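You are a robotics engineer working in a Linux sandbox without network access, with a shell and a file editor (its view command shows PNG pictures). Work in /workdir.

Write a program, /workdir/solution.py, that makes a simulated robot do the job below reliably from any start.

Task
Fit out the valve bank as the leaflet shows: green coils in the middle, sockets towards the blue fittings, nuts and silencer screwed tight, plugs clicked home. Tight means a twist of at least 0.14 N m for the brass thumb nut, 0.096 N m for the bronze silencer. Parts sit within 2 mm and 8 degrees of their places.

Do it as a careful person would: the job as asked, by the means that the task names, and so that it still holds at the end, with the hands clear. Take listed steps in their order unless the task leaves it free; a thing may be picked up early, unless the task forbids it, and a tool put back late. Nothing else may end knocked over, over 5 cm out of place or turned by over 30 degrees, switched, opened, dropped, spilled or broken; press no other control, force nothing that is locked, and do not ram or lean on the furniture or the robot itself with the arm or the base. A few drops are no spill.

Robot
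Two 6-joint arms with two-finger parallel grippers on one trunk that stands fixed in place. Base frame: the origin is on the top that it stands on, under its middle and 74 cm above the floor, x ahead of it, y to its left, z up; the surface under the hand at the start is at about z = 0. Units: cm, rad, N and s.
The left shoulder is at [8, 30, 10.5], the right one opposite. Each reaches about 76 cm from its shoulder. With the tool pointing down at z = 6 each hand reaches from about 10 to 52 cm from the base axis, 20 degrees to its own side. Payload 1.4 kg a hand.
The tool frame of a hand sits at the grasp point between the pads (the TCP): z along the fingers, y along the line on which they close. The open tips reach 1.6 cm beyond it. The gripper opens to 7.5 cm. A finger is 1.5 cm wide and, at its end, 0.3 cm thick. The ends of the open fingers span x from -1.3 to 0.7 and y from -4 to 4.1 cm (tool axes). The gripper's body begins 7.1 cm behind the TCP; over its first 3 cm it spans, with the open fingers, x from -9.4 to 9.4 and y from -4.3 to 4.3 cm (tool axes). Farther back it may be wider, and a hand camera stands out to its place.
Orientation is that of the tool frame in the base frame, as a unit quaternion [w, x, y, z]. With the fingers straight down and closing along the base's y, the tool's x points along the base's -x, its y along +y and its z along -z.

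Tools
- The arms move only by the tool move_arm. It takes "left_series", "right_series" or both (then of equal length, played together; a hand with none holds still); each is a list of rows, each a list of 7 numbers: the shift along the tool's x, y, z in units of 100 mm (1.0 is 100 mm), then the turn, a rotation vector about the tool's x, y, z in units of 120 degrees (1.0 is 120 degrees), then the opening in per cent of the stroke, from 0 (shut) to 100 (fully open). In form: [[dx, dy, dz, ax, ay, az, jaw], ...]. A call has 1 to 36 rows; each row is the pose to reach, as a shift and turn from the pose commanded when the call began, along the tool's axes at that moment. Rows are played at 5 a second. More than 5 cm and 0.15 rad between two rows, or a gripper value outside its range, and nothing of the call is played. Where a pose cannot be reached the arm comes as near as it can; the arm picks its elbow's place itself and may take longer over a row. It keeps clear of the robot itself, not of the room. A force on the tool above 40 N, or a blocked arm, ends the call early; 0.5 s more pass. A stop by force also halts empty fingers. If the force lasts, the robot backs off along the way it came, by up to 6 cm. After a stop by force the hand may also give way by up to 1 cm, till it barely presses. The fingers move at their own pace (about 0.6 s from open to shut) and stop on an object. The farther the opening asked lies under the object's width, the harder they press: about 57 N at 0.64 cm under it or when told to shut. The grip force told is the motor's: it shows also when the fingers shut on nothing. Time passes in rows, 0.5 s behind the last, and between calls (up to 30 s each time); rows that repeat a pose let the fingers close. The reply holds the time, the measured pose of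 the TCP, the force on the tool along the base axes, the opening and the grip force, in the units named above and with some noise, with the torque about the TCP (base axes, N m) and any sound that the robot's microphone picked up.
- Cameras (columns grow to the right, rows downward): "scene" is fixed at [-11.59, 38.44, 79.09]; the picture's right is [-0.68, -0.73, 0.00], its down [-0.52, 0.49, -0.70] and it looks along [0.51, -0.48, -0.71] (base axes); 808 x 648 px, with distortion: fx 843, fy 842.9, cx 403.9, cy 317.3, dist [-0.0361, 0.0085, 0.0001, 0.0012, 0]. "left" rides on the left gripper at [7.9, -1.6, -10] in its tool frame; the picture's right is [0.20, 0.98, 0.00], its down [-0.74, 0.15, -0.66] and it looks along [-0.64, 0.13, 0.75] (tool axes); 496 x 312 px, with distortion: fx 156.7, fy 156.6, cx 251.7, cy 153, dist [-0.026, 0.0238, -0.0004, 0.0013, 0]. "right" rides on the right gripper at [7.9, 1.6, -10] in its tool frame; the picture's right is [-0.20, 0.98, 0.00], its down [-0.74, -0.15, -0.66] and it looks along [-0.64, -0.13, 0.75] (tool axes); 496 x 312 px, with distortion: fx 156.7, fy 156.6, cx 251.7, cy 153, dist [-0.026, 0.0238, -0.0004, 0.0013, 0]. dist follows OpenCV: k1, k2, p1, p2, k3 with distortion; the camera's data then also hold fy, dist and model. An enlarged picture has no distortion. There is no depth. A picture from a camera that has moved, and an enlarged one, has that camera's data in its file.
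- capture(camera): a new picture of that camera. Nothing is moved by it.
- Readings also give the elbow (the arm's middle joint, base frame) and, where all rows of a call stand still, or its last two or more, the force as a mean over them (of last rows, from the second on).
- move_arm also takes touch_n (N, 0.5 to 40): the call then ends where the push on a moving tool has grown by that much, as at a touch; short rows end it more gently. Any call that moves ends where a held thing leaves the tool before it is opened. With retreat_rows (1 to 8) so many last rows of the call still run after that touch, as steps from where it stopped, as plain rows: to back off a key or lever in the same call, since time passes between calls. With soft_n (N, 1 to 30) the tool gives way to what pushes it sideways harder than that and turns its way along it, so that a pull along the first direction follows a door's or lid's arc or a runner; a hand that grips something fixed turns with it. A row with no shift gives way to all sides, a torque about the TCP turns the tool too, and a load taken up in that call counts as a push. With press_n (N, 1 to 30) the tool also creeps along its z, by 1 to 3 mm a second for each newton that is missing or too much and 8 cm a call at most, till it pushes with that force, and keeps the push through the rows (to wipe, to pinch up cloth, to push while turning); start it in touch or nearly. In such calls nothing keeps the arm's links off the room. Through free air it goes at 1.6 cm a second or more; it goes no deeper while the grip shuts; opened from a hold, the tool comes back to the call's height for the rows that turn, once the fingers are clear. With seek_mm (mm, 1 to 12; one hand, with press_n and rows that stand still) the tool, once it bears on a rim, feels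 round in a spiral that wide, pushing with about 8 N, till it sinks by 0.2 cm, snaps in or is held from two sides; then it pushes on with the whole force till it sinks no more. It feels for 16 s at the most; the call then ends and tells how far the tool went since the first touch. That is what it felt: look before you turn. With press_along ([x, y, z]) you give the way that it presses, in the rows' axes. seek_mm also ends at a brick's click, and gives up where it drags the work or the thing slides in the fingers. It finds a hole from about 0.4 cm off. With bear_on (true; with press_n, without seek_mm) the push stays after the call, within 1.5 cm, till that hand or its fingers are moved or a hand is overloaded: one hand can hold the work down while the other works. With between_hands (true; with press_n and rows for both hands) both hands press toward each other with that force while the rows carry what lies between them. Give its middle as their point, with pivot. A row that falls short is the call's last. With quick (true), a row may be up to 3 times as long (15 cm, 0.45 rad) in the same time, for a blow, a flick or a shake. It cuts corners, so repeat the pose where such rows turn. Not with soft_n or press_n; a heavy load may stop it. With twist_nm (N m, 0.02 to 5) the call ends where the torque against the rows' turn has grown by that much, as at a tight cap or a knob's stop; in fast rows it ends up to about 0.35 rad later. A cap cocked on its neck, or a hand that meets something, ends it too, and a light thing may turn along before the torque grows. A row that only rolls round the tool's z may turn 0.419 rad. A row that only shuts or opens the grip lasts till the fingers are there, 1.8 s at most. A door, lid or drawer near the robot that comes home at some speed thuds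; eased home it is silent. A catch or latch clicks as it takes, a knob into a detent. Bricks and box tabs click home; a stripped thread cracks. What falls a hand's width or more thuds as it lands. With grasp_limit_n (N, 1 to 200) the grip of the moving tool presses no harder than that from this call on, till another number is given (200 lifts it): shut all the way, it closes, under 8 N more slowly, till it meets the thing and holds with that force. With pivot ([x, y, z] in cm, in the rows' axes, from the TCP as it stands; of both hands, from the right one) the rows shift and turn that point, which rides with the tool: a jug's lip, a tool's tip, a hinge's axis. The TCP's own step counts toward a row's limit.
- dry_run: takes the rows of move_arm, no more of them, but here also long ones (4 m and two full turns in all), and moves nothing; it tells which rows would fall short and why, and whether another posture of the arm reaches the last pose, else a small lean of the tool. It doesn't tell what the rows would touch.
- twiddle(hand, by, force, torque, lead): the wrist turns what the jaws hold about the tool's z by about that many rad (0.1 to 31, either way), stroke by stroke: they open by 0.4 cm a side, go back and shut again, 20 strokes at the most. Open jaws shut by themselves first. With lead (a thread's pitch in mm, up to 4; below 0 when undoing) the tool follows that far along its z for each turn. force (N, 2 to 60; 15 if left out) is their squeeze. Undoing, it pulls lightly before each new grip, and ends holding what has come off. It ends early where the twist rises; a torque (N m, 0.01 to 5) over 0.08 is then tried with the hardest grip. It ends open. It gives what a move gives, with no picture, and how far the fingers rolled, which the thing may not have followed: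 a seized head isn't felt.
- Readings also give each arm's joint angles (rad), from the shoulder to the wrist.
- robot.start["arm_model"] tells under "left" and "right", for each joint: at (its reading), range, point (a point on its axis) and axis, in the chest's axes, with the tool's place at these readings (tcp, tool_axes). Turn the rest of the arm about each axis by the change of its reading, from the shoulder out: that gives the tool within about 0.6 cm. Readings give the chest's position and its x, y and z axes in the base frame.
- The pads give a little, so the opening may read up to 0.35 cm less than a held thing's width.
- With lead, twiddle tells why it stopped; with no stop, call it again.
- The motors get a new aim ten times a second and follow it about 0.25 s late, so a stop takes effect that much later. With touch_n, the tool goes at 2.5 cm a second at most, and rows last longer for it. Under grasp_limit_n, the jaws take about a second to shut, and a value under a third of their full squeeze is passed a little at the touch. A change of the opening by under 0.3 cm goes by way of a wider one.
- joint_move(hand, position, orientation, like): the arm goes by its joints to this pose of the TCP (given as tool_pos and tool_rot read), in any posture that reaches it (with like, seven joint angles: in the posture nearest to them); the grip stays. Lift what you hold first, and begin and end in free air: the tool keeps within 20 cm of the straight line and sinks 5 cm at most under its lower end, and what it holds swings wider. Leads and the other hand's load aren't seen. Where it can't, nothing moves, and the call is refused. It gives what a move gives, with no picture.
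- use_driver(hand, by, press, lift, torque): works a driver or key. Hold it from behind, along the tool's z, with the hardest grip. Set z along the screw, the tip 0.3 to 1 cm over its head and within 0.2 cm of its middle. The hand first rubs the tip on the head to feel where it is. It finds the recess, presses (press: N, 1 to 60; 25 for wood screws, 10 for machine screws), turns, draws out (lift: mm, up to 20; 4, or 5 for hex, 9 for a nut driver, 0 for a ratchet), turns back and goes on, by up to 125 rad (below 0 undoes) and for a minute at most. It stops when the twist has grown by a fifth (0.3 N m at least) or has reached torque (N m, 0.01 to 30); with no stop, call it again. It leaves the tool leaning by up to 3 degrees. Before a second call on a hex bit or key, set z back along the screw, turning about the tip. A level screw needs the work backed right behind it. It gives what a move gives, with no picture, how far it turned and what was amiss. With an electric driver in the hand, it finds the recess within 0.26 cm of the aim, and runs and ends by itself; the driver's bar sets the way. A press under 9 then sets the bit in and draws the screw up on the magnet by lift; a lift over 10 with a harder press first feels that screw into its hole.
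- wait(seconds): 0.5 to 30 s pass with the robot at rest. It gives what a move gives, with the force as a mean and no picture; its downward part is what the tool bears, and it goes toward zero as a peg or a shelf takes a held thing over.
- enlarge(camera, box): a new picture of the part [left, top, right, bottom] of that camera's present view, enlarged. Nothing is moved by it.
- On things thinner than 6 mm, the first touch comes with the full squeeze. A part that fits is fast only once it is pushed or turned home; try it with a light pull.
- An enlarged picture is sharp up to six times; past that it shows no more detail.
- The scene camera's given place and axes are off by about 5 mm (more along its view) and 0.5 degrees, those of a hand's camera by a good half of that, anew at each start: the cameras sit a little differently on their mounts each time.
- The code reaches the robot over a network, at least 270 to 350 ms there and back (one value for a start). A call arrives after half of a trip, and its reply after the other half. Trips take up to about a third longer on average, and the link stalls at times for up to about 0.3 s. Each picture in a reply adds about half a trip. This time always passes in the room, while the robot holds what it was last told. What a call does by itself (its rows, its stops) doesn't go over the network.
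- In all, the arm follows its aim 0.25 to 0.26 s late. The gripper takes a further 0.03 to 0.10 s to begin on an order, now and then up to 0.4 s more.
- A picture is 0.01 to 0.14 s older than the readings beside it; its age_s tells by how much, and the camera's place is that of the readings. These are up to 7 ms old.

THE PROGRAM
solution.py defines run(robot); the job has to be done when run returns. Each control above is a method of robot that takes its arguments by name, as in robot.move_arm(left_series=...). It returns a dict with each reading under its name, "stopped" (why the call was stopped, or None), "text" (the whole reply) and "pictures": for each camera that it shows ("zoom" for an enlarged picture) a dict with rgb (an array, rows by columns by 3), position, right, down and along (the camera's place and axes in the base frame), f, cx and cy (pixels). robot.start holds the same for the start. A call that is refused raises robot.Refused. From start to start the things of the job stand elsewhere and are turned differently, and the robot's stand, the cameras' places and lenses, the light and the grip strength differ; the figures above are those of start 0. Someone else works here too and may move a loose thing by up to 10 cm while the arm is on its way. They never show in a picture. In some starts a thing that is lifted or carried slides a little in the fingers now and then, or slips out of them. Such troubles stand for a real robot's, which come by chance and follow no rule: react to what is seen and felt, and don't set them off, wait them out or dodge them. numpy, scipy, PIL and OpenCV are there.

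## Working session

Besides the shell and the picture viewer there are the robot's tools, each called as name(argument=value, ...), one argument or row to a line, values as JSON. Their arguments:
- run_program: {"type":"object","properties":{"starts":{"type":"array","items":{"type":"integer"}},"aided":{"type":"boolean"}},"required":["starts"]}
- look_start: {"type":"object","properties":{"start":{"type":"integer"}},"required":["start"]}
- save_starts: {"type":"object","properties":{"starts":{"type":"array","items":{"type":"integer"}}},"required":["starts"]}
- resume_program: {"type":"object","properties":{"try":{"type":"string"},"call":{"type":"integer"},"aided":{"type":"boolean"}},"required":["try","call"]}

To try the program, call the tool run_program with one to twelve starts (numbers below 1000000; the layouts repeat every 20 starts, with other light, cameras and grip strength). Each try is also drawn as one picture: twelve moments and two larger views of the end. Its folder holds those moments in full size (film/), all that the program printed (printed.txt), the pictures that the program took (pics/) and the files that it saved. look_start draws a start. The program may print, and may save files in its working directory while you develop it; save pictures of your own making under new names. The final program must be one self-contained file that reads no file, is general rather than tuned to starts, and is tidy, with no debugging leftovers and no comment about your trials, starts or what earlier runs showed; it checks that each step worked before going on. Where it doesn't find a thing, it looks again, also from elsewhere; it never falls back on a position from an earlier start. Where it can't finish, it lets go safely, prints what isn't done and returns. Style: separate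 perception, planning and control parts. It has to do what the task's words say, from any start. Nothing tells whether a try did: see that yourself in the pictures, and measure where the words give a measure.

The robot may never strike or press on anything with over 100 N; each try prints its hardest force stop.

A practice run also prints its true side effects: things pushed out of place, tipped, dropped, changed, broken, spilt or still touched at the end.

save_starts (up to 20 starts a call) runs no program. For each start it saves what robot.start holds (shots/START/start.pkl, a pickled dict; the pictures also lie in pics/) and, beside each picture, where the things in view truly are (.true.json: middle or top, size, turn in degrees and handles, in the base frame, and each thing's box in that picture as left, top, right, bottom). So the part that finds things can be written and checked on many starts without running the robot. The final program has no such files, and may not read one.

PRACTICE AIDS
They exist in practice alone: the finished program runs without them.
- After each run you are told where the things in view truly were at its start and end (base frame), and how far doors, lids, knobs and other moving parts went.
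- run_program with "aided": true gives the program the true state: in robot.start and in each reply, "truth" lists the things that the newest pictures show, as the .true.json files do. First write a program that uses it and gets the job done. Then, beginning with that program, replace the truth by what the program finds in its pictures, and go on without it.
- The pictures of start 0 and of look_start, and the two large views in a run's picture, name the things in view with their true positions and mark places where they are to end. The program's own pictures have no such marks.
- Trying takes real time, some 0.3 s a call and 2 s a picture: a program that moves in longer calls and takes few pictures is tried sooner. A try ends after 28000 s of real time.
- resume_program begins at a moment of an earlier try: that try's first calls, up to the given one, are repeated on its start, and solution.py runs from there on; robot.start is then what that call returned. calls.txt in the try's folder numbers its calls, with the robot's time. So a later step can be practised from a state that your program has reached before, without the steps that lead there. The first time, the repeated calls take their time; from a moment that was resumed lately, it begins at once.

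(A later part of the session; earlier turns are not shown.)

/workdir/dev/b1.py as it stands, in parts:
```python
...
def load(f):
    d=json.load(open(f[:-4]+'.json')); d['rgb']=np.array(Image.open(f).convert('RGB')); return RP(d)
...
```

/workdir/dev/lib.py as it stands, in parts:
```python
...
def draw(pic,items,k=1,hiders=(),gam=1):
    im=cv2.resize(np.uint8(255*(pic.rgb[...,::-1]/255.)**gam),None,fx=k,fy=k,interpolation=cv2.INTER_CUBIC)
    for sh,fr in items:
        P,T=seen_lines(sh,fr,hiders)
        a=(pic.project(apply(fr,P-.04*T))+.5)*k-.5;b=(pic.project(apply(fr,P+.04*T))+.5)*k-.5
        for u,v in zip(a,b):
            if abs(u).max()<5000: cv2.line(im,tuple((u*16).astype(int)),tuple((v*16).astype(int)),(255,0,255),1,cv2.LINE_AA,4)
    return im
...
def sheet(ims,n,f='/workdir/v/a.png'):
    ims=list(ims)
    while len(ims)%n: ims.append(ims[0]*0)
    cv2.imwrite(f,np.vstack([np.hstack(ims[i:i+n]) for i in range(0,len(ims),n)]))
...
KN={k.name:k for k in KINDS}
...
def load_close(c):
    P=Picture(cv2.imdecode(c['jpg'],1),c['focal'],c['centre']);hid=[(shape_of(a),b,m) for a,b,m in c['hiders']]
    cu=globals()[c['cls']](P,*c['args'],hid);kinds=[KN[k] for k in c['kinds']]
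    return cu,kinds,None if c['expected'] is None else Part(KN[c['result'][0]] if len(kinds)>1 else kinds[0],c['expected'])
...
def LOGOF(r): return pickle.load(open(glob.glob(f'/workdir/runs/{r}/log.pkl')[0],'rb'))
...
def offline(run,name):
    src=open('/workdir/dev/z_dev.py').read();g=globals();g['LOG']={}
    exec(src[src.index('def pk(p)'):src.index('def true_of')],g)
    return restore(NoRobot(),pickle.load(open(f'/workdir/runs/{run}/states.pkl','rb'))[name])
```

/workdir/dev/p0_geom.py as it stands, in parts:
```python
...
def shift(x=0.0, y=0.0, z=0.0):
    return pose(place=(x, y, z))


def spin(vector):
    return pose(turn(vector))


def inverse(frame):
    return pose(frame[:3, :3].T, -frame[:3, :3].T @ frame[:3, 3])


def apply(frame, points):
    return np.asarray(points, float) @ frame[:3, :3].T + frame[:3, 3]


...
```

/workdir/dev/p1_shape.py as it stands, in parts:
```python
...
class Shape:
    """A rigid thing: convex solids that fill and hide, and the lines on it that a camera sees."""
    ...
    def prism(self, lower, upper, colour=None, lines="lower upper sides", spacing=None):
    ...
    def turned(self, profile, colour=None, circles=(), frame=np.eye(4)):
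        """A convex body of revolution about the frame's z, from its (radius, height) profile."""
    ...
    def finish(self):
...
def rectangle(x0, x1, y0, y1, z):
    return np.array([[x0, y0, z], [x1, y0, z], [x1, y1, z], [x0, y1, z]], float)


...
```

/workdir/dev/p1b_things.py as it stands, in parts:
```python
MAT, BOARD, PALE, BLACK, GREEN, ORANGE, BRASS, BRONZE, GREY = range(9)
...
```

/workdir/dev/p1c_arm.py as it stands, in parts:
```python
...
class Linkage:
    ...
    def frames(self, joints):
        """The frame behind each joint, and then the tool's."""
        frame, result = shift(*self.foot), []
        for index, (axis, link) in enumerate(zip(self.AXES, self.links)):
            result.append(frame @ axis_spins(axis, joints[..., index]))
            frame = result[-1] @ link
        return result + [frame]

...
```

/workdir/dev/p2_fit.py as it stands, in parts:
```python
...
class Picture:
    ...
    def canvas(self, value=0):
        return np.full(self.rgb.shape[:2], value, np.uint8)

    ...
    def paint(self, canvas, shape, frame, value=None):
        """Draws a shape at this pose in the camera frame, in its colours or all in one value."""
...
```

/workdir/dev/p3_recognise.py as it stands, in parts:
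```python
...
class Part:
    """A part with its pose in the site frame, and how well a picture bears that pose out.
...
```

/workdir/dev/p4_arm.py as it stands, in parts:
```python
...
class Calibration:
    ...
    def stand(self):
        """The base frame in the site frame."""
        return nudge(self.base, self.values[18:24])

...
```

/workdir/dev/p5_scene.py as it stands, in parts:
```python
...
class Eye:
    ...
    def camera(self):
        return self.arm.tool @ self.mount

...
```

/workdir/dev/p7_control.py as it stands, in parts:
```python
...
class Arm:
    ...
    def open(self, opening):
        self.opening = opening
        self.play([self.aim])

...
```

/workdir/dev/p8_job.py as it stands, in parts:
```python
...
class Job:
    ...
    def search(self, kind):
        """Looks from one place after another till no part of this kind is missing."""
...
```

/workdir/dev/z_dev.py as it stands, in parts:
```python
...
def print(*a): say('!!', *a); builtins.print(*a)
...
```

```bash
cd /workdir/dev; cat z_dev.py; cat lib.py; cat lg.sh; ls ../runs | tail -32
```

```text
# ---- development only
import pickle, time, traceback, builtins
np.set_printoptions(precision=2, suppress=True, linewidth=200)
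LOG = {'calls': [], 'close': [], 'truth': {}, 'marks': []}
OUT = open('log.txt', 'w')
def say(*a): builtins.print('%d %.0f' % (len(LOG['calls']), LOG.get('t', 0)), *a, file=OUT, flush=True)
class Spy:
    def __init__(s, r): s.r = r; s.start = r.start; s.Refused = r.Refused; s.npic = 0
    def __getattr__(s, n):
        def f(**k):
            r = getattr(s.r, n)(**k); LOG['t'] = r.get('t', LOG.get('t', 0))
            LOG['calls'].append((n, k, {a: b for a, b in r.items() if a != 'pictures'}))
            if 'truth' in r: LOG['truth'] = r['truth']
            if r.get('stopped') or 'press_n' in k or (n != 'enlarge' and words(r)): say('  >', n, {a: b for a, b in k.items() if 'series' not in a}, '|', (r.get('stopped') or '').replace('; the commanded pose is now the measured one', ''), '|', words(r))
            return r
        return f
def words(r):
    return ' / '.join(l for l in r['text'].split('\n') if l.strip() and 'joints allow' not in l and not l.startswith('stopped') and not any(l.startswith(p) for p in ('left_', 'right_', 'chest', 't:')))[:400]
def tag(sh):
    for k in KINDS:
        if sh is k.shape: return k.name
    return 'board' if sh is BOARD_SHAPE else round(2 * abs(sh.solids[0][0][0, 1]), 2)
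def spy_closeup(cls):
    init, rec = Closeup.__init__, cls.recognise
    def recognise(s, kinds, expected=None):
        t = time.process_time(); r = rec(s, kinds, expected); P = s.picture
        LOG['close'].append(dict(call=len(LOG['calls']), cls=cls.__name__, jpg=cv2.imencode('.jpg', P.rgb, [1, 96])[1], focal=P.focal, centre=P.centre, args=s.args, hiders=[(tag(a), b, c) for a, b, c in s.hiders],
            kinds=[k.name for k in kinds], expected=expected and expected.frame, result=(r.kind.name, r.frame, r.likely, r.support), truth=LOG['truth']))
        e = gap(r.frame, expected.frame) if expected else None
        say(cls.__name__, len(LOG['close']) - 1, r.kind.name, int(r.likely) + int(r.sure), r.middle, 'tilt %.0f' % (angle_between(r.frame[:3, 2], Z) / DEG), np.array([r.match, r.support]), ('moved', r.middle - expected.middle, e[3:] / DEG) if expected else '')
        return r
    cls.recognise = recognise
_init = Closeup.__init__
def init(s, picture, camera, white, place, half, hiders): s.args = (camera, white, place, half); _init(s, picture, camera, white, place, half, hiders)
Closeup.__init__ = init; spy_closeup(Closeup); spy_closeup(HeldCloseup); spy_closeup(SeatCloseup)
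_locate = Eye.locate
_fe = fit_edges
def fit_edges(shape, frame, pictures, *a, **k):
    r = _fe(shape, frame, pictures, *a, **k)
    if shape is BOARD_SHAPE and (len(pictures) > 1 or r.support > LOG['fit'].support): LOG['fit'] = r
    return r
def locate(s, pictures):
    LOG['fit'] = Fit(inverse(s.camera)); T = s.arm.tool; ok = _locate(s, pictures); f = LOG.pop('fit'); a, n, e = f.support, f.count, gap(inverse(s.mount @ f.frame), T); say('locate', s.arm.side, ok, '%.2f' % a, n, e[:3], e[3:] / DEG, 'at', s.arm.tool[:3, 3]); return ok
Eye.locate = locate
_play = Arm.play
def play(s, aims, **o):
    q0 = s.joints; a0 = s.aim; r = _play(s, aims, **o); LOG['marks'].append((len(LOG['calls']), s.side, q0, s.linkage.solve(np.array([a0, *aims])), s.joints, s.tool, r[s.side + '_wrist_force'], s.width)); return r
Arm.play = play
def dev(main):
    def run(robot):
        t = time.process_time()
        try: main(Spy(robot))
        except BaseException as e:
            say(traceback.format_exc()); builtins.print(traceback.format_exc()[-200:])
        say('cpu', time.process_time() - t); pickle.dump(LOG, open('log.pkl', 'wb'))
    return run
KN = {k.name: k for k in KINDS}
def pk(p): return p and (p.kind.name, p.frame)
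def upk(p): return p and Part(KN[p[0]], p[1])
def save(job, name):
    sc = job.scene
    st = dict(call=len(LOG['calls']), loose=[pk(p) for p in sc.loose], fitted=[pk(p) for p in sc.fitted], leaflet=sc.leaflet, bare=np.packbits(sc.bare), posts=sc.posts, start=LOG['start'], site=LOG.get('site', 0), done=[s.name for s in job.done],
              arms=[dict(cal={k: v for k, v in vars(a.calibration).items() if k != 'linkage'}, arm=dict(read=a.read, posture=a.posture, aim=a.aim, opening=a.opening, width=a.width, parked=a.parked), held=pk(a.held), failures=a.failures,
                         eye={k: getattr(a.eye, k) for k in ('told_mount', 'mount', 'white', 'size', 'located')}) for a in job.arms])
    LOG.setdefault('states', {})[name] = st; say('STATE', name); pickle.dump(LOG['states'], open('states.pkl', 'wb'))
def keep_start(robot): LOG['start'] = {k: v for k, v in robot.start.items() if k not in ('pictures', 'truth', 'text')}
def restore(robot, st):
    job = Job.__new__(Job); job.troubles = (Setback, robot.Refused); sc = job.scene = Scene(); LOG['start'] = st['start']
    sc.loose, sc.fitted = [upk(p) for p in st['loose']], [upk(p) for p in st['fitted']]
    sc.leaflet, sc.leaflet_found, sc.posts = st['leaflet'], True, st['posts']; sc.bare = np.unpackbits(st['bare']).reshape(MAP_SIZE) > 0
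    job.arms = []; job.started = None; job.route = None; job.tries = 0; job.done = [s for s in STEPS if s.name in st.get('done', [])]
    for side, s in zip(('left', 'right'), st['arms']):
        a = Arm.__new__(Arm); a.robot, a.side, a.failures, a.snapped = robot, side, [], False; a.linkage = Linkage(st['start'], side); a.calibration = Calibration(a.linkage, np.eye(4))
        vars(a.calibration).update(s['cal']); vars(a).update(s['arm']); a.held = upk(s['held'])
        a.eye = Eye.__new__(Eye); vars(a.eye).update(s['eye'], robot=robot, arm=a, scene=sc); job.arms.append(a)
    return job
def true_of(job, kind, place):
    """the true middle, in the site frame, of the part of this kind nearest to the place"""
    T = LOG['truth'] or []
    for t in T:
        if t['name'] == 'valve board': LOG['site'] = np.array([t['centre'][0] - 5.5, t['centre'][1], 0])
        if t['name'] == 'valve manifold': LOG['site'] = np.array([t['centre'][0] + .2, t['centre'][1], 0]) if 'site' not in LOG else LOG['site']
    c = [(np.array(t['centre']) - LOG.get('site', 0), t['tilt'], t['yaw']) for t in T if t['name'].split()[-1] == kind.name.split()[-1]]
    return min(c, key=lambda t: norm(t[0] - place), default=None)
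def resume(robot, run, name):
    st = pickle.load(open(f'/workdir/runs/{run}/states.pkl', 'rb'))[name]; job = restore(robot, st); LOG['truth'] = robot.start.get('truth')
    LOG['site'] = st.get('site', 0); return job

import builtins
def print(*a): say('!!', *a); builtins.print(*a)
def spy_job(name, after):
    f = getattr(Job, name)
    def g(job, *a, **k):
        r = f(job, *a, **k); after(job, r, *a); return r
    setattr(Job, name, g)
def held_truth(job, arm):
    est = apply(arm.tool, arm.held.middle); t = true_of(job, arm.held.kind, est)
    return ('est', est) + (('err', est - t[0], 'tilt', t[1], 'yaw', t[2]) if t else ())
def stock(job):
    out = []
    for p in job.scene.loose:
        t = true_of(job, p.kind, p.middle); out.append('%s %s %.0f e%.1f' % (p.kind.name[:3], p.middle.round(0), angle_between(p.frame[:3, 2], Z) / DEG, norm(t[0] - p.middle) if t else -1))
    return out
spy_job('survey', lambda job, r: (say('survey missing', [job.missing(k) for k in KINDS], 'leaflet', job.scene.leaflet[:2, 3], stock(job)), save(job, 'survey')))
spy_job('pick', lambda job, r, part, arm, grasp: say('# picked', arm.side, part.kind.name, part.middle, 'lean %.0f' % (angle_between((part.frame @ grasp.frame)[:3, 2], -Z) / DEG), 'w', arm.width, *held_truth(job, arm)))
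spy_job('line_up', lambda job, r, arm, target, h, tol: say('# lined', target[:3, 3], 'lean %.0f' % (angle_between(r[:3, 2], -Z) / DEG), *held_truth(job, arm)))
spy_job('look_at_held', lambda job, r, arm, target: say('height %.2f' % r, *held_truth(job, arm)))
spy_job('insert', lambda job, r, arm, step, target: say('# inserted', step.name, *held_truth(job, arm)))
spy_job('set_down', lambda job, r, arm, target: (say('# set down', target[:3, 3], 'tilt %.0f' % (angle_between(target[:3, 2], Z) / DEG)), save(job, 'down %d' % len(LOG['calls']))))
spy_job('put_aside', lambda job, r, arm: say('# put aside'))
spy_job('stroke', lambda job, r, arm, step, tool, first, last, *a: say('stroke %.1f %.1f' % (first, last), r, 'w', arm.gripped, 'off', gap(arm.tool, tool)[:3], true_of(job, step.kind, step.seat[:3, 3])))
spy_job('secure', lambda job, r, step: (say('# DONE', step.name, true_of(job, step.kind, apply(step.seat, step.kind.shape.middle))), save(job, step.name)))
spy_job('recover', lambda job, r, step: (say('# recovered; missing', [job.missing(k) for k in KINDS]), save(job, 'rec %d' % len(LOG['calls'])) if not job.started and not any(a.held for a in job.arms) else 0))
_fast = Arm.holds_fast
def holds_fast(s):
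    n = len(LOG['marks']); z = s.tool[2, 3]; r = _fast(s); say('# fast', r, '%.2f' % (LOG['marks'][n][5][2, 3] - z)); return r
Arm.holds_fast = holds_fast
_pick = Route.pick
def rpick(s, frame, preferred=None):
    t = time.process_time(); r = _pick(s, frame, preferred); say('route', s.part.middle, 'cost %.2f' % r[0], r[1] and r[1].side, 'cpu %.1f' % (time.process_time() - t)); return r
Route.pick = rpick
whole = run
def go_on(job, steps=None):
    for step in steps or STEPS:
        if step not in job.done and not job.complete(step): break
    job.withdraw(); print('done', len(job.done))
@dev
def run(robot):
    keep_start(robot); LOG['truth'] = robot.start.get('truth'); true_of(None, NUT, 0); whole(robot)
import os
os.environ['OPENBLAS_NUM_THREADS']='1'
import glob,pickle,time,sys,json
exec(compile(''.join(open(f).read() for f in sorted(glob.glob('/workdir/dev/p[0-9]*.py'),key=lambda f:f.replace('_','!'))),'all','exec'))
np.set_printoptions(precision=2,suppress=True,linewidth=170)
def draw(pic,items,k=1,hiders=(),gam=1):
    im=cv2.resize(np.uint8(255*(pic.rgb[...,::-1]/255.)**gam),None,fx=k,fy=k,interpolation=cv2.INTER_CUBIC)
    for sh,fr in items:
        P,T=seen_lines(sh,fr,hiders)
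        a=(pic.project(apply(fr,P-.04*T))+.5)*k-.5;b=(pic.project(apply(fr,P+.04*T))+.5)*k-.5
        for u,v in zip(a,b):
            if abs(u).max()<5000: cv2.line(im,tuple((u*16).astype(int)),tuple((v*16).astype(int)),(255,0,255),1,cv2.LINE_AA,4)
    return im
def rpose(r,h):
    w,x,y,z=r[h+'_tool_rot']
    return pose(Rotation.from_quat([x,y,z,w]).as_matrix(),r[h+'_tool_pos'])
def sheet(ims,n,f='/workdir/v/a.png'):
    ims=list(ims)
    while len(ims)%n: ims.append(ims[0]*0)
    cv2.imwrite(f,np.vstack([np.hstack(ims[i:i+n]) for i in range(0,len(ims),n)]))
def RP(d): return read_picture({'pictures':{'zoom':d}})
KN={k.name:k for k in KINDS}
def shape_of(t): return KN[t].shape if t in KN else BOARD_SHAPE if t=='board' else gripper_shape(t)
def load_close(c):
    P=Picture(cv2.imdecode(c['jpg'],1),c['focal'],c['centre']);hid=[(shape_of(a),b,m) for a,b,m in c['hiders']]
    cu=globals()[c['cls']](P,*c['args'],hid);kinds=[KN[k] for k in c['kinds']]
    return cu,kinds,None if c['expected'] is None else Part(KN[c['result'][0]] if len(kinds)>1 else kinds[0],c['expected'])
PAL=np.array([[90,120,60],[140,180,200],[230,230,230],[0,0,0],[0,200,0],[0,120,255],[0,220,220],[60,90,150],[128,128,128],[255,0,255]],np.uint8)
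def panel(cu,part,size=250,label=''):
    W=cu.picture.window(apply(cu.into,cu.place),cu.pixel_area**.5*32*apply(cu.into,cu.place)[2]/norm(apply(cu.into,cu.place)),size)
    im=draw(W,[(part.kind.shape,cu.into@part.frame)] if part else [],1,cu.hiders,.7);cv2.putText(im,label,(3,16),0,.5,(255,255,255),1);return im
def classes(cu,size=250):
    g=cu.gains;return cv2.resize(PAL[np.where(g.max(0)>-.4,g[:8].argmax(0),9)]//np.where(cu.clear,1,2)[...,None].astype(np.uint8),(size,size),interpolation=0)
def LOGOF(r): return pickle.load(open(glob.glob(f'/workdir/runs/{r}/log.pkl')[0],'rb'))
class NoRobot: pass
def offline(run,name):
    src=open('/workdir/dev/z_dev.py').read();g=globals();g['LOG']={}
    exec(src[src.index('def pk(p)'):src.index('def true_of')],g)
    return restore(NoRobot(),pickle.load(open(f'/workdir/runs/{run}/states.pkl','rb'))[name])
#!/bin/bash
# lg.sh RUN [extra grep -v pattern]
sed 's/array//g; s/np.float64//g; s/  */ /g' /workdir/runs/$1/log.txt | grep -v "locate .* True\|STATE${2:+\\|$2}" | cut -c1-200
024_start9
025_start0
025_start3
025_start5
025_start9
026_start20
026_start22
026_start29
026_start30
026_start33
026_start36
026_start37
026_start39
029_start41
029_start42
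029_start44
029_start46
029_start47
029_start51
029_start54
029_start55
029_start58
030_start60
030_start62
030_start63
030_start65
030_start68
030_start69
030_start70
030_start72
030_start73
030_start76
```

```bash
cd /workdir/dev; cat mock.py; cat x4.py; cat cv.py; cat ed.py
```

```text
import os,sys
os.environ['OPENBLAS_NUM_THREADS']='1'
os.makedirs('/tmp/mock',exist_ok=True); os.chdir('/tmp/mock')
import glob,pickle,json,random
exec(compile(open('/workdir/solution.py').read(),'/workdir/solution.py','exec'))
REF=pickle.load(open('/workdir/runs/009_start14/states.pkl','rb'))['coil 4']
def layout(n):
    T={}
    for f in glob.glob(f'/workdir/shots/{n}/pics/*.true.json'):
        d=json.load(open(f)); d=d if isinstance(d,list) else d['things']
        for t in d: T[t['name'],tuple(t['centre'])]=t
    T=list(T.values()); parts=[]
    site=[np.array([t['centre'][0]+dx,t['centre'][1]+dy,0]) for nm,dx,dy in (('valve board',-5.5,0),('valve manifold',.7,0),('grey work shirt',-3.4,44.6),('blue work shirt',-2.2,-46.3)) for t in T if t['name']==nm][0]
    for t in T:
        k=[k for k in KINDS if all(w in t['name'] for w in k.name.split())]
        if k:
            k=k[0]; R=turn(Z*(t['yaw']+90)*DEG)@turn((X if k.folds==1 else Y)*t['tilt']*DEG); parts.append(Part(k,pose(R,np.array(t['centre'])-site-R@k.shape.middle),1,.8,1))
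    for k in KINDS:
        while sum(p.kind is k for p in parts)<k.count: parts.append(Part(k,k.set_down(np.eye(3),Terrain(type('S',(Scene,),{})() if 0 else mk(parts)).spots(k.shape.radius+1)[3]),1,.8,1))
    l=[t for t in T if 'leaflet' in t['name']]
    return site,parts,shift(*(np.array(l[0]['centre'])-site-(6.9,0,0))[:2]) if l else shift(22,0)
def mk(parts):
    s=Scene(); s.loose=parts; return s
GH,GB,GM=pickle.load(open('/workdir/dev/boxes2.pkl','rb')); GU=np.array([p for p in itertools.product((-1,-.33,.33,1),repeat=3) if (np.abs(p)==1).sum()>=2])
GH=[(b[0],apply(pose(turn(b[7:10]),b[1:4]),GU*b[4:7]),b[10]) for b in GH]; GB=[(b[0],pose(turn(b[7:10]),b[1:4]),np.array(b[4:7])) for b in GB]
def guard(q,w,L,qo,Lo):
    F=L.frames(q); O=Lo.frames(qo); P=np.vstack([apply(F[k],p+w/2*j*Y) for k,p,j in GH]); d=9
    for k,T,h in GB:
        for Fs in ([shift(*L.foot),shift(*Lo.foot)] if k=='base' else [shift()] if k=='trunk' else [F[k],O[k]]):
            e=np.abs(apply(inverse(Fs@T),P))-h; d=min(d,(np.linalg.norm(np.maximum(e,0),axis=-1)+np.minimum(e.max(-1),0)).min())
    return d-GM
class Refused(Exception): pass
class Mock:
    Refused=Refused
    def __init__(s,n,faults):
        s.start=pickle.load(open(f'/workdir/shots/{n}/start.pkl','rb')); s.site,s.parts,s.leaflet=layout(n); s.t=0; s.faults=faults; s.rng=random.Random(n); s.hits={}
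        s.cmd={h:pose(Rotation.from_quat(np.roll(s.start[h+'_tool_rot'],-1)).as_matrix(),s.start[h+'_tool_pos']) for h in('left','right')}; s.at=dict(s.cmd)
        s.w={h:7.5 for h in s.cmd}; s.held={h:None for h in s.cmd}; s.link={h:Linkage(s.start,h) for h in s.cmd}; s.turned={}
    def reply(s,stopped=None,heard=None):
        r={'t':s.t,'stopped':stopped,'text':''}
        if heard: r['heard']=heard
        for h in s.cmd: r.update({h+'_tool_pos':s.at[h][:3,3],h+'_tool_rot':np.roll(Rotation.from_matrix(s.at[h][:3,:3]).as_quat(),1),h+'_gripper_width':s.w[h],h+'_joint angles':[0]*7,h+'_wrist_force':[0]*3})
        return r
    def tool(s,h): return shift(*-s.site)@s.at[h]
    def joint_move(s,hand,**k): s.cmd[hand]=s.at[hand]; s.t+=1; return s.reply()
    def enlarge(s,**k): return {}
    def seat(s,p): return next((st for st in STEPS if st.kind is p.kind and norm((p.frame-st.seat)[:2,3])<.4 and (p.frame-st.seat)[2,3]<st.depth),None)
    def move_arm(s,left_series=None,right_series=None,quick=False,press_n=0,twist_nm=0,seek_mm=0,grasp_limit_n=0):
        h,rows=('left',left_series) if left_series else ('right',right_series); c0=prev=s.cmd[h]; stopped=heard=None; s.t+=.8+10*bool(seek_mm)
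        if not 0<len(rows)<=36 or press_n>30: raise Refused('rows')
        aims=[c0@pose(turn(np.array(r[3:6])*120*DEG),np.array(r[:3])*10) for r in rows]
        for a,b in zip([c0]+aims,aims):
            g=gap(b,a)
            if norm(g[:3])>5*(1+2*quick) or norm(g[3:])>.15*(1+2*quick): raise Refused('row too long %s'%g)
        for r,a in zip(rows,aims):
            s.t+=.2; s.cmd[h]=s.at[h]=a; q=s.link[h].solve(a); jaw=r[6]*.075
            if s.link[h].room(q)<-.01: s.note('out of range %s'%np.argmin(np.minimum(q-s.link[h].low,s.link[h].high-q)),-s.link[h].room(q))
            s.note('guard',-guard(q*((-1,1,1,1,-1,-1) if h=='left' else 1),s.w[h],s.link['right'],s.link['left'].solve(s.at['left']) if h=='right' else s.link['right'].solve(s.at['right'])*(-1,1,1,1,-1,-1),s.link['left']))
            if s.held[h]:
                p,f=s.held[h]; p.frame=s.tool(h)@f; st=s.seat(p) or s.turned.get(p,[None])[0]
                if st:
                    z=(p.frame-st.seat)[2,3]
                    if st.torque and (p in s.turned or z<st.catch+.05):
                        t=s.turned.setdefault(p,[st,0]); t[1]+=wrap(heading(prev[:3,0])-heading(a[:3,0])); want=max(st.catch-t[1]*.02,0)
                        if t[1]*.02>st.catch and twist_nm: stopped='twist'; t[1]=st.catch/.02
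                    elif st.catch and not st.torque and (press_n or p in s.turned): want=0; heard=None if p in s.turned else 'snap'; s.turned[p]=[st,0]
                    else: want=max(z,st.catch)
                    s.at[h]=shift(z=want-z)@a; p.frame=s.tool(h)@f
                elif s.faults and p.middle[2]>6 and s.rng.random()<.002*s.faults:
                    if s.rng.random()<.5: s.held[h]=p,spin(Y*s.rng.uniform(-.3,.3))@f
                    else:
                        s.held[h]=None; s.w[h]=0; p.frame=p.kind.set_down(s.rng.choice([R for up in p.kind.rests[:2] for R in p.kind.turned_up(up,.4)]),s.rng.choice(Terrain(mk([q for q in s.parts if q is not p])).spots(p.kind.shape.radius+.3))); stopped='left the tool'
                if s.held[h] and jaw>s.w[h]: s.held[h]=None
            if not s.held[h]:
                near=[p for p in s.parts if p.kind.shape.distance(apply(inverse(p.frame)@s.tool(h),[[0,0,1.3]]))[0]<.5]
                if jaw==0 and s.w[h]>0 and near: p=near[0]; s.held[h]=p,inverse(s.tool(h))@p.frame; s.w[h]=float(np.ptp(apply(s.held[h][1],p.kind.shape.solids[-1 if p.kind is SILENCER else 0][0])[:,1]))
                else: s.w[h]=jaw
            pts=apply(s.tool(h),hand_points(round(s.w[h]-JAW_PLAY+.2,1)) if s.w[h]>1.5 and not s.held[h] else hand_points(round(s.w[h]+.3,1)))
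            for nm,sh,fr in [(p.kind.name,p.kind.shape,p.frame) for p in s.parts if not(s.held[h] and p is s.held[h][0]) and norm(p.middle-s.tool(h)[:3,3])<16]+[('board',BOARD_SHAPE,shift()),('leaflet',LEAFLET_SHAPE,s.leaflet)]:
                d=sh.distance(apply(inverse(fr),pts)).min()
                if d<-.02: s.note('hit '+nm,-d)
            prev=a
            if stopped: break
        return s.reply(stopped,heard)
    def note(s,k,v):
        if v>-.3: s.note2(k,v); say('NOTE',k,v,[s.link[h].solve(s.at[h]) for h in s.at],[s.tool(h)[:3,3] for h in s.at])
    def note2(s,k,v): k=(len(JOB[0].done),k); s.hits[k]=max(s.hits.get(k,-9),round(float(v),2))
JOB=[]
_ji=Job.__init__
def ji(j,r): JOB[:]=[j]; _ji(j,r); j.scene.bare=np.unpackbits(REF['bare']).reshape(MAP_SIZE)>0; j.leaflet_poses=M.leaflet[None]; j.leaflet_votes=np.zeros(1)
Job.__init__=ji
read_picture=lambda r:(None,None); find_board=lambda a,b:shift(*M.site)
cp=lambda p,sure=True: Part(p.kind,p.frame.copy(),1,.8,1)
free=lambda: [p for p in M.parts if not any(x and x[0] is p for x in M.held.values())]
def look(e,*z):
    e.located=True; M.t+=.6*(1+len(z))
    if M.faults and z and not e.arm.held and M.rng.random()<.05*M.faults:
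        c=[p for p in free() if not M.seat(p) and norm(p.middle-z[0][0])<1]
        if c: c[0].frame=c[0].kind.set_down(c[0].frame[:3,:3],M.rng.choice(Terrain(mk(M.parts)).spots(c[0].kind.shape.radius+.3)))
    return [None]*len(z)
def closeup(e,kinds,place,picture=None,expected=None):
    c=[p for p in free() if p.kind in kinds and norm(p.middle-place)<1.5]; return cp(c[0]) if c else Part(kinds[0],shift(*place))
Eye.look=look; Eye.find_mount=Eye.map_mat=lambda e:0; Eye.leaflet_evidence=lambda e,f:np.ones(1); Eye.closeup=closeup
Eye.seated_part=lambda e,p: closeup(e,[p.kind],p.middle)
Eye.held_part=lambda e,picture=None: Part(e.arm.held.kind,M.held[e.arm.side][1],1,.8*(M.rng.random()>.02*M.faults),1) if M.held[e.arm.side] else Part(e.arm.held.kind,shift())
Eye.is_gone=lambda e,p: norm(p.middle-e.arm.tool[:3,3])<25 and not closeup(e,[p.kind],p.middle).sure
Eye.strays=lambda e,kinds,*a: [p.middle for p in free() if p.kind in kinds and norm((p.middle-e.arm.tool[:3,3])[:2])<25 and all(norm(p.middle-q.middle)>1 for q in e.scene.loose+e.scene.fitted)]
faults=float(sys.argv[1])
for n in map(int,sys.argv[2:]):
    M=Mock(n,faults); OUT=open(f'log{n}.txt','w'); LOG.update(calls=[],close=[],marks=[]); t=time.process_time(); run(M); OUT.close(); L=open(f'log{n}.txt').read()
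    builtins.print('==',n,'t %.0f cpu %.0f'%(M.t,time.process_time()-t),'done',len(JOB[0].done),'downs',L.count('# set down'),'aside',L.count('# put aside'),'cost>2:',sorted({l.split('cost ')[1][:4] for l in L.split('\n') if 'route' in l and float(l.split('cost ')[1].split()[0])>3})[-3:],M.hits,flush=True)
@dev
def run(robot):
    job = resume(robot, '009_start14', 'coil 4'); LOG['site'] = np.array([30.4, 2.5, 0.]); job.done = STEPS[:4]
    for arm in job.arms: arm.posture = None
    for arm in job.arms: arm.take(robot.wait(seconds=.5)); arm.anchor()
    for step in (STEPS[10], STEPS[12], STEPS[7], STEPS[8]):
        for _ in range(3):
            if step not in job.done: job.fit(step); save(job, '%s %d' % (step.name, _))
from lib import *
ims=[]
for a in sys.argv[1:]:
    r,idx=a.split(':'); L=LOGOF(r)
    for i in map(int,idx.split(',')):
        c=L['close'][i]; cu,kinds,ex=load_close(c); res=Part(KN[c['result'][0]],c['result'][1])
        ims.append(np.vstack([panel(cu,None,220,'%s %d'%(r[-2:],i)),panel(cu,res,220),classes(cu,220)]))
sheet(ims,len(ims))
def sub(f,a,b,n=1):
    s=open(f).read(); assert a in s,(f,a); open(f,'w').write(s.replace(a,b) if n==0 else s.replace(a,b,n))
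```

```bash
cd /workdir/dev; cat > an10.py <<'E'
from lib import *
rows=[]
for d in sorted(glob.glob('/workdir/runs/0(26|29|30)*'.replace('(26|29|30)','2[69]'))+glob.glob('/workdir/runs/030*')):
    txt=open(d+'/log.txt').read().split('\n')
    sv=[i for i,l in enumerate(txt) if 'survey missing' in l][0]
    for i,l in enumerate(txt):
        if ' Closeup ' in l and 'moved' not in l:
            import re
            m=re.search(r'Closeup (\d+) (.*?) (\d) \[(.*?)\] tilt (\d+) \[(.*?)\]',l)
            rows.append((d[-11:],int(m[1]),m[2],int(m[3]),np.array(m[4].split(),float),int(m[5]),np.array(m[6].split(),float),i<sv))
for k in KN:
    r=[x for x in rows if x[2]==k and x[7]]
    s=np.array([x[6] for x in r if x[3]==2])
    print(k,len(r),'sure',len(s),'match pct',np.percentile(s[:,0],[0,5,25,50]),'supp',np.percentile(s[:,1],[0,5,25,50]))
for x in rows:
    if x[7] and (x[3]<2 or x[6][1]<.58 or x[5]>8): print(x[:7])
E
python3 an10.py
```

```text
black coil 77 sure 55 match pct [0.39 0.52 0.64 0.7 ] supp [0.44 0.56 0.69 0.74]
green coil 54 sure 54 match pct [0.52 0.58 0.63 0.65] supp [0.71 0.72 0.76 0.78]
plug 116 sure 106 match pct [0.37 0.5  0.66 0.77] supp [0.4  0.59 0.66 0.69]
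nut 120 sure 110 match pct [0.34 0.57 0.73 0.77] supp [0.53 0.65 0.7  0.73]
silencer 30 sure 25 match pct [0.6  0.61 0.64 0.66] supp [0.48 0.53 0.56 0.61]
('026_start20', 7, 'plug', 1, array([ 18.13, -10.12,   3.22]), 0, array([0.35, 0.62]))
('026_start20', 8, 'nut', 2, array([ 21.36, -14.36,   1.14]), 146, array([0.48, 0.67]))
('026_start20', 9, 'nut', 0, array([ 21.03, -15.29,   1.99]), 0, array([0., 0.]))
('026_start20', 13, 'plug', 2, array([ 21.31, -18.71,   1.  ]), 90, array([0.49, 0.68]))
('026_start20', 14, 'silencer', 2, array([ -6.92, -20.5 ,   3.33]), 1, array([0.68, 0.56]))
('026_start22', 0, 'black coil', 1, array([-1.1 , 13.33,  4.93]), 20, array([0.42, 0.58]))
('026_start22', 1, 'black coil', 0, array([10.16, 35.6 ,  1.48]), 180, array([0.03, 0.22]))
('026_start22', 5, 'nut', 0, array([10.05,  1.84,  2.19]), 0, array([0.23, 0.32]))
('026_start22', 6, 'nut', 0, array([  4.66, -16.11,   3.49]), 0, array([0., 0.]))
('026_start22', 8, 'silencer', 0, array([ -0.28, -23.09,   2.39]), 94, array([0., 0.]))
('026_start22', 9, 'black coil', 0, array([-16.42,  26.42,   3.15]), 150, array([0.02, 0.1 ]))
('026_start22', 10, 'black coil', 2, array([-1.9 , 13.98,  5.06]), 12, array([0.6 , 0.57]))
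('026_start22', 12, 'black coil', 0, array([  5.  , -45.27,   1.49]), 0, array([0.12, 0.15]))
('026_start22', 13, 'plug', 2, array([ 11.33, -31.53,   2.  ]), 6, array([0.88, 0.57]))
('026_start22', 14, 'plug', 2, array([ 18.53, -32.57,   1.7 ]), 0, array([0.82, 0.46]))
('026_start22', 15, 'silencer', 2, array([  0.88, -24.51,   3.31]), 0, array([0.68, 0.56]))
('026_start29', 1, 'black coil', 0, array([-17.26,  31.37,   3.37]), 99, array([0.54, 0.08]))
('026_start29', 6, 'plug', 0, array([ -6.55, -18.44,   3.2 ]), 0, array([0.19, 0.27]))
('026_start30', 9, 'plug', 2, array([ -8.23, -31.08,   1.03]), 90, array([0.61, 0.63]))
('026_start30', 10, 'plug', 2, array([  2.9 , -31.42,   1.49]), 74, array([0.64, 0.75]))
('026_start33', 1, 'black coil', 2, array([-16.12,  31.68,   3.3 ]), 106, array([0.65, 0.44]))
('026_start33', 9, 'black coil', 0, array([-16.74,  26.1 ,   2.86]), 154, array([-0.35,  0.11]))
('026_start33', 11, 'black coil', 0, array([  4.15, -42.23,   3.68]), 72, array([-0.34,  0.16]))
('026_start33', 12, 'black coil', 0, array([  8.32, -37.39,   2.35]), 72, array([0.52, 0.21]))
('026_start33', 13, 'plug', 2, array([ 13.8 , -30.11,   1.02]), 90, array([0.62, 0.6 ]))
('026_start33', 16, 'black coil', 1, array([  3.88, -42.7 ,   1.98]), 144, array([0.46, 0.37]))
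('026_start33', 17, 'black coil', 1, array([  8.99, -44.24,   2.51]), 41, array([0.52, 0.38]))
('026_start36', 1, 'black coil', 2, array([-15.5 ,  29.99,   3.49]), 91, array([0.64, 0.51]))
('026_start36', 7, 'nut', 2, array([ 19.72, -13.7 ,   1.32]), 43, array([0.66, 0.71]))
('026_start36', 8, 'black coil', 1, array([11.  , 26.45,  3.11]), 0, array([0.27, 0.56]))
('026_start36', 9, 'black coil', 1, array([-9.71, 28.63,  2.98]), 145, array([0.34, 0.56]))
('026_start36', 11, 'black coil', 0, array([  9.58, -40.47,   3.16]), 130, array([0.28, 0.16]))
('026_start36', 16, 'black coil', 0, array([  1.39, -35.93,   1.48]), 90, array([0.4 , 0.21]))
('026_start36', 17, 'black coil', 1, array([  7.58, -36.36,   3.75]), 57, array([0.45, 0.39]))
('026_start36', 19, 'black coil', 0, array([  3.5 , -42.26,   2.57]), 36, array([0.39, 0.32]))
('026_start36', 20, 'black coil', 0, array([  7.91, -43.96,   3.14]), 45, array([0.61, 0.31]))
('026_start37', 8, 'silencer', 2, array([ 21.34, -16.18,   0.9 ]), 94, array([0.6 , 0.68]))
('026_start37', 9, 'nut', 0, array([ 15.68, -23.14,   2.18]), 0, array([0.04, 0.1 ]))
('026_start37', 10, 'plug', 2, array([-10.61, -17.75,   1.  ]), 88, array([0.78, 0.85]))
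('026_start37', 11, 'plug', 2, array([-10.29, -23.89,   1.09]), 90, array([0.74, 0.59]))
('026_start39', 5, 'silencer', 2, array([  9.02, -12.94,   3.31]), 0, array([0.66, 0.56]))
('026_start39', 8, 'plug', 2, array([ 21.02, -14.39,   1.31]), 67, array([0.74, 0.71]))
('026_start39', 12, 'plug', 2, array([-10.1 , -21.58,   1.07]), 90, array([0.7 , 0.59]))
('029_start41', 3, 'plug', 0, array([  0.72, -23.1 ,   3.21]), 0, array([0.17, 0.29]))
('029_start41', 12, 'plug', 2, array([  5.88, -29.93,   1.03]), 90, array([0.55, 0.66]))
('029_start42', 3, 'plug', 1, array([ -7.05, -19.55,   3.2 ]), 0, array([0.39, 0.59]))
('029_start42', 5, 'nut', 1, array([ 7.29, 24.72,  2.19]), 0, array([0.37, 0.62]))
('029_start42', 8, 'black coil', 2, array([17.98, 31.09,  1.41]), 90, array([0.45, 0.73]))
('029_start42', 12, 'plug', 2, array([ -5.85, -31.02,   1.42]), 89, array([0.61, 0.75]))
('029_start44', 4, 'plug', 1, array([  3.84, -22.29,   3.2 ]), 0, array([0.25, 0.43]))
('029_start44', 6, 'silencer', 2, array([  6.95, -13.46,   3.3 ]), 0, array([0.68, 0.57]))
('029_start44', 9, 'nut', 2, array([18.33,  5.61,  2.72]), 53, array([0.56, 0.59]))
('029_start44', 13, 'plug', 2, array([ 13.01, -30.08,   1.06]), 89, array([0.66, 0.67]))
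('029_start44', 14, 'nut', 1, array([18.28,  3.78,  2.77]), 50, array([0.48, 0.54]))
('029_start44', 15, 'nut', 1, array([18.34,  3.27,  2.71]), 52, array([0.44, 0.52]))
('029_start46', 8, 'plug', 2, array([ -2.27, -31.38,   1.02]), 90, array([0.75, 0.57]))
('029_start47', 9, 'plug', 2, array([ -1.74, -30.6 ,   1.16]), 88, array([0.75, 0.73]))
('029_start47', 11, 'silencer', 2, array([ -2.66, -18.7 ,   3.31]), 0, array([0.76, 0.52]))
('029_start51', 1, 'black coil', 0, array([-21.87,  33.62,   1.89]), 75, array([0.13, 0.41]))
('029_start51', 4, 'plug', 0, array([ -6.78, -19.51,   3.2 ]), 0, array([0.12, 0.21]))
('029_start51', 5, 'nut', 0, array([-10.65, -10.26,   0.69]), 0, array([0.15, 0.26]))
('029_start51', 15, 'plug', 2, array([ 17.26, -29.89,   1.04]), 89, array([0.69, 0.66]))
('029_start54', 8, 'silencer', 2, array([7.74, 5.67, 3.32]), 0, array([0.63, 0.48]))
('029_start55', 7, 'nut', 2, array([20.62, -5.51,  1.09]), 90, array([0.78, 0.81]))
('029_start55', 9, 'silencer', 1, array([ 15.46, -20.69,   3.3 ]), 0, array([0.31, 0.49]))
('029_start55', 10, 'black coil', 1, array([-13.47,  19.37,   3.49]), 95, array([0.38, 0.37]))
('029_start55', 11, 'black coil', 1, array([-8.66, 23.  ,  3.49]), 132, array([0.42, 0.48]))
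('029_start55', 12, 'black coil', 2, array([-8.11, 30.37,  2.23]), 145, array([0.72, 0.63]))
('029_start55', 13, 'plug', 2, array([-11.23, -19.91,   1.07]), 88, array([0.47, 0.69]))
('029_start55', 14, 'plug', 2, array([  1.21, -31.26,   1.62]), 82, array([0.78, 0.69]))
('029_start55', 16, 'plug', 2, array([ 19.56, -28.27,   1.72]), 1, array([0.8, 0.4]))
('029_start58', 9, 'plug', 2, array([-11.21, -18.87,   1.01]), 90, array([0.61, 0.66]))
('029_start58', 10, 'plug', 2, array([-10.67, -29.45,   0.99]), 90, array([0.69, 0.65]))
('029_start58', 11, 'plug', 1, array([ 16.24, -24.46,   3.2 ]), 0, array([0.44, 0.58]))
('029_start58', 12, 'silencer', 1, array([ 11.25, -23.35,   3.3 ]), 0, array([0.38, 0.46]))
('030_start60', 10, 'plug', 2, array([ 20.9 , -18.59,   1.23]), 89, array([0.46, 0.68]))
('030_start60', 11, 'silencer', 2, array([ -6.88, -20.45,   3.31]), 0, array([0.68, 0.55]))
('030_start62', 3, 'plug', 0, array([ -6.79, -20.55,   2.51]), 90, array([0.18, 0.26]))
('030_start62', 8, 'black coil', 2, array([17.98, 31.16,  1.46]), 90, array([0.52, 0.76]))
('030_start62', 11, 'plug', 2, array([ -5.82, -31.32,   1.09]), 88, array([0.65, 0.62]))
('030_start63', 7, 'nut', 1, array([ 19.45, -18.77,   1.3 ]), 53, array([0.46, 0.55]))
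('030_start63', 10, 'silencer', 1, array([-10.3 , -16.63,   1.9 ]), 8, array([0.61, 0.41]))
('030_start63', 11, 'plug', 2, array([ 17.05, -31.31,   1.02]), 90, array([0.68, 0.68]))
('030_start63', 13, 'nut', 2, array([ 19.52, -19.92,   1.23]), 53, array([0.68, 0.63]))
('030_start63', 14, 'silencer', 1, array([-10.29, -16.6 ,   1.83]), 2, array([0.36, 0.53]))
('030_start65', 8, 'plug', 2, array([  9.83, -24.13,   2.79]), 77, array([0.67, 0.74]))
('030_start65', 9, 'plug', 2, array([  6.73, -30.32,   1.04]), 89, array([0.7 , 0.63]))
('030_start65', 10, 'nut', 2, array([-12.13, -17.61,   0.94]), 12, array([0.41, 0.79]))
('030_start68', 3, 'plug', 0, array([ -7.08, -19.71,   3.2 ]), 0, array([0.13, 0.27]))
('030_start69', 1, 'black coil', 0, array([-17.63,  30.89,   3.2 ]), 99, array([0.21, 0.15]))
('030_start69', 6, 'plug', 0, array([ -6.8 , -18.37,   3.21]), 0, array([0.21, 0.35]))
('030_start70', 9, 'plug', 2, array([ -8.23, -31.08,   1.03]), 90, array([0.58, 0.6 ]))
('030_start70', 10, 'plug', 2, array([  2.88, -31.42,   1.54]), 73, array([0.62, 0.77]))
('030_start72', 9, 'plug', 2, array([ -9.91, -16.77,   1.08]), 90, array([0.64, 0.6 ]))
('030_start73', 1, 'black coil', 2, array([-16.05,  32.11,   3.41]), 97, array([0.77, 0.54]))
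('030_start73', 7, 'nut', 1, array([15.51, -7.53,  2.19]), 0, array([0.39, 0.6 ]))
('030_start73', 12, 'plug', 2, array([ 13.75, -30.1 ,   1.05]), 90, array([0.63, 0.56]))
('030_start76', 1, 'black coil', 0, array([-15.58,  28.24,   3.07]), 99, array([0.81, 0.13]))
('030_start76', 8, 'nut', 2, array([ 19.62, -13.7 ,   1.2 ]), 131, array([0.8 , 0.53]))
('030_start76', 11, 'silencer', 2, array([ -7.73, -28.66,   1.83]), 0, array([0.63, 0.56]))
```

```bash
cd /workdir/dev; cat > an11.py <<'E'
from lib import *
GH,GB,GM=pickle.load(open('/workdir/dev/boxes2.pkl','rb'))
for b in GB: print(b[0],np.round(np.array(b[1:],float),2))
ims=[]
for r,i in (('030_start73',1),('026_start33',1),('026_start36',1),('029_start55',12),('026_start22',10),('026_start36',9),('029_start55',11),('026_start36',17)):
    st=pickle.load(open(f'/workdir/runs/{r}/states.pkl','rb'))['survey']; print(r,[p[0] for p in st['posts']])
    L=LOGOF(r); c=L['close'][i]; cu,kinds,ex=load_close(c); res=Part(KN[c['result'][0]],c['result'][1])
    sh=Shape(.3); sh.prism(rectangle(-3.8,3.8,-10.8,10.8,0),rectangle(-3.8,3.8,-10.8,10.8,6.3),BLACK); sh.turned([(4.5,0),(4.5,13)],BLACK,[0,1]); sh.finish()
    f=st['posts'][1][0]
    im=draw(cu.picture,[(sh,cu.into@shift(f[0],f[1],0)),(res.kind.shape,cu.into@res.frame)],1,(),.6); print(cu.camera[:3,3],cu.place)
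    ims.append(cv2.resize(im,(400,252)))
sheet(ims,4)
E
python3 an11.py
```

```text
base [ 0.19 -0.09 -6.49  4.1  11.05  2.96  0.01  0.06  0.    0.  ]
0 [ 1.48 -0.27 -0.65  4.22  4.57  4.02 -0.04 -0.03 -0.    0.  ]
1 [-0.51 -0.68 12.83  3.49  3.48 16.29  0.06 -0.13 -0.08  0.  ]
trunk [-2.21 -0.41 19.07  1.08  3.08 20.16  0.02 -0.4  -0.05  0.  ]
trunk [ 0.66  0.15  3.73  3.74  3.35  4.69 -0.02  0.04 -0.03  0.  ]
030_start73 [array([-26.13,  -2.63,  -0.12]), array([-20.22,  27.38,  10.37]), array([-20.06, -32.62,  10.43])]
[-13.55  10.46  26.54] [-16.18  32.     1.3 ]
026_start33 [array([-25.9 ,  -2.54,  -0.02]), array([-19.73,  27.43,  10.46]), array([-20.13, -32.57,  10.47])]
[-14.29  10.18  27.02] [-16.46  32.15   1.3 ]
026_start36 [array([-23.8 ,  -7.11,   0.06]), array([-17.97,  22.92,  10.53]), array([-17.69, -37.07,  10.65])]
[-12.65  11.13  26.87] [-15.9   30.79   1.3 ]
029_start55 [array([-24.97,  -7.83,  -0.08]), array([-19.45,  22.21,  10.53]), array([-18.57, -37.78,  10.34])]
[-24.31  19.13  23.19] [-7.71 31.92  1.3 ]
026_start22 [array([-26.86,  -4.01,  -0.06]), array([-22.13,  26.22,  10.4 ]), array([-19.63, -33.72,  10.46])]
[-21.47  19.29  24.52] [-3.85 13.89  5.29]
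026_start36 [array([-23.8 ,  -7.11,   0.06]), array([-17.97,  22.92,  10.53]), array([-17.69, -37.07,  10.65])]
[-23.28  19.8   23.27] [-9.53 30.85  1.3 ]
029_start55 [array([-24.97,  -7.83,  -0.08]), array([-19.45,  22.21,  10.53]), array([-18.57, -37.78,  10.34])]
[-24.31  19.13  23.19] [-8.63 20.58  1.3 ]
026_start36 [array([-23.8 ,  -7.11,   0.06]), array([-17.97,  22.92,  10.53]), array([-17.69, -37.07,  10.65])]
[  0.25 -14.06  25.91] [  7.54 -36.54   1.3 ]
```

View /workdir/v/a.png

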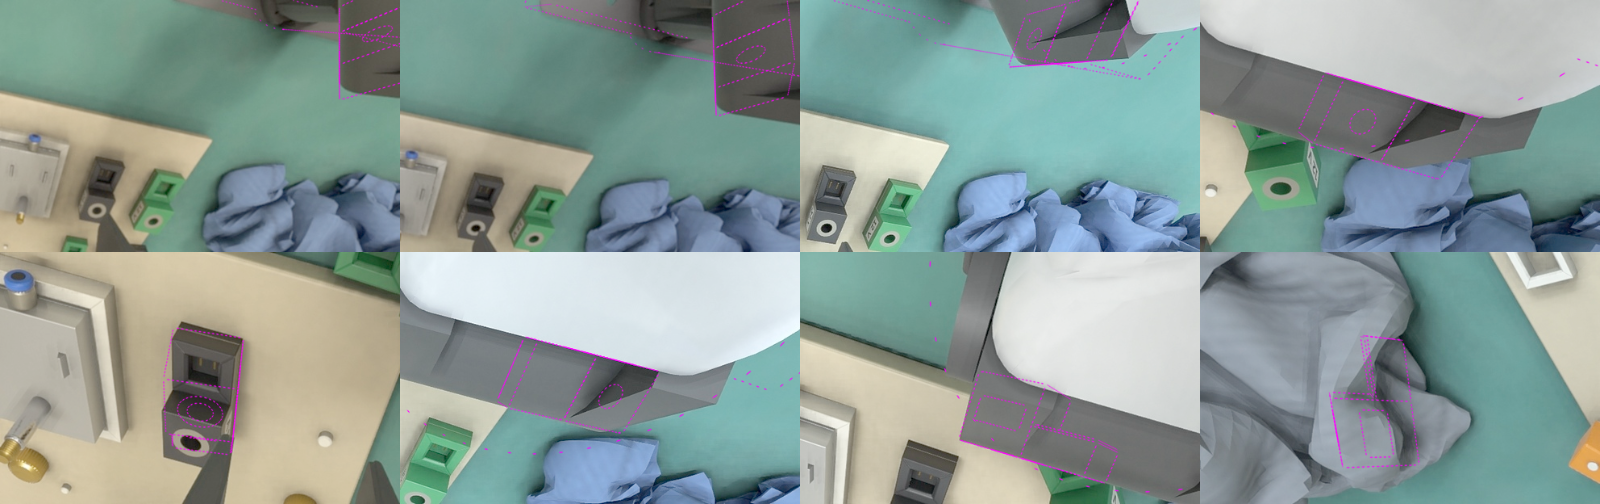

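```bash
cd /workdir/dev; cat > an11.py <<'E'
from lib import *
ims=[]
sh=Shape(.3); sh.turned([(4.7,-5),(4.7,30)],BLACK,[0,1],spin(-Y*.11)); sh.finish()
for r,i in (('030_start73',1),('026_start33',1),('026_start36',1),('029_start55',12),('026_start22',9),('026_start36',9),('029_start55',11),('029_start51',1),('029_start55',10),('030_start76',1),('026_start36',8),('030_start69',1)):
    job=offline(r,'survey'); L=LOGOF(r); c=L['close'][i]; cu,kinds,ex=load_close(c); res=Part(KN[c['result'][0]],c['result'][1])
    m=[m for m in L['marks'] if m[0]<=c['call']][-1]; arm=job.arms[m[1]=='right']; F=arm.linkage.frames(m[4]); fr=arm.calibration.stand@F[1]
    im=cu.picture.rgb[...,::-1].copy(); cv=cu.picture.paint(cu.picture.canvas(),sh,cu.into@fr,1)
    im[cv>0]=im[cv>0]*.7+(70,0,70); print(arm.linkage.lengths,apply(inverse(fr),cu.camera[:3,3]))
    ims.append(cv2.resize(im,(400,252)))
sheet(ims,4)
E
python3 an11.py
```

```text
Traceback (most recent call last):
  File "/workdir/dev/an11.py", line 5, in <module>
    job=offline(r,'survey'); L=LOGOF(r); c=L['close'][i]; cu,kinds,ex=load_close(c); res=Part(KN[c['result'][0]],c['result'][1])
  File "/workdir/dev/lib.py", line 39, in offline
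    return restore(NoRobot(),pickle.load(open(f'/workdir/runs/{run}/states.pkl','rb'))[name])
  File "<string>", line 11, in restore
AttributeError: 'NoRobot' object has no attribute 'Refused'
```

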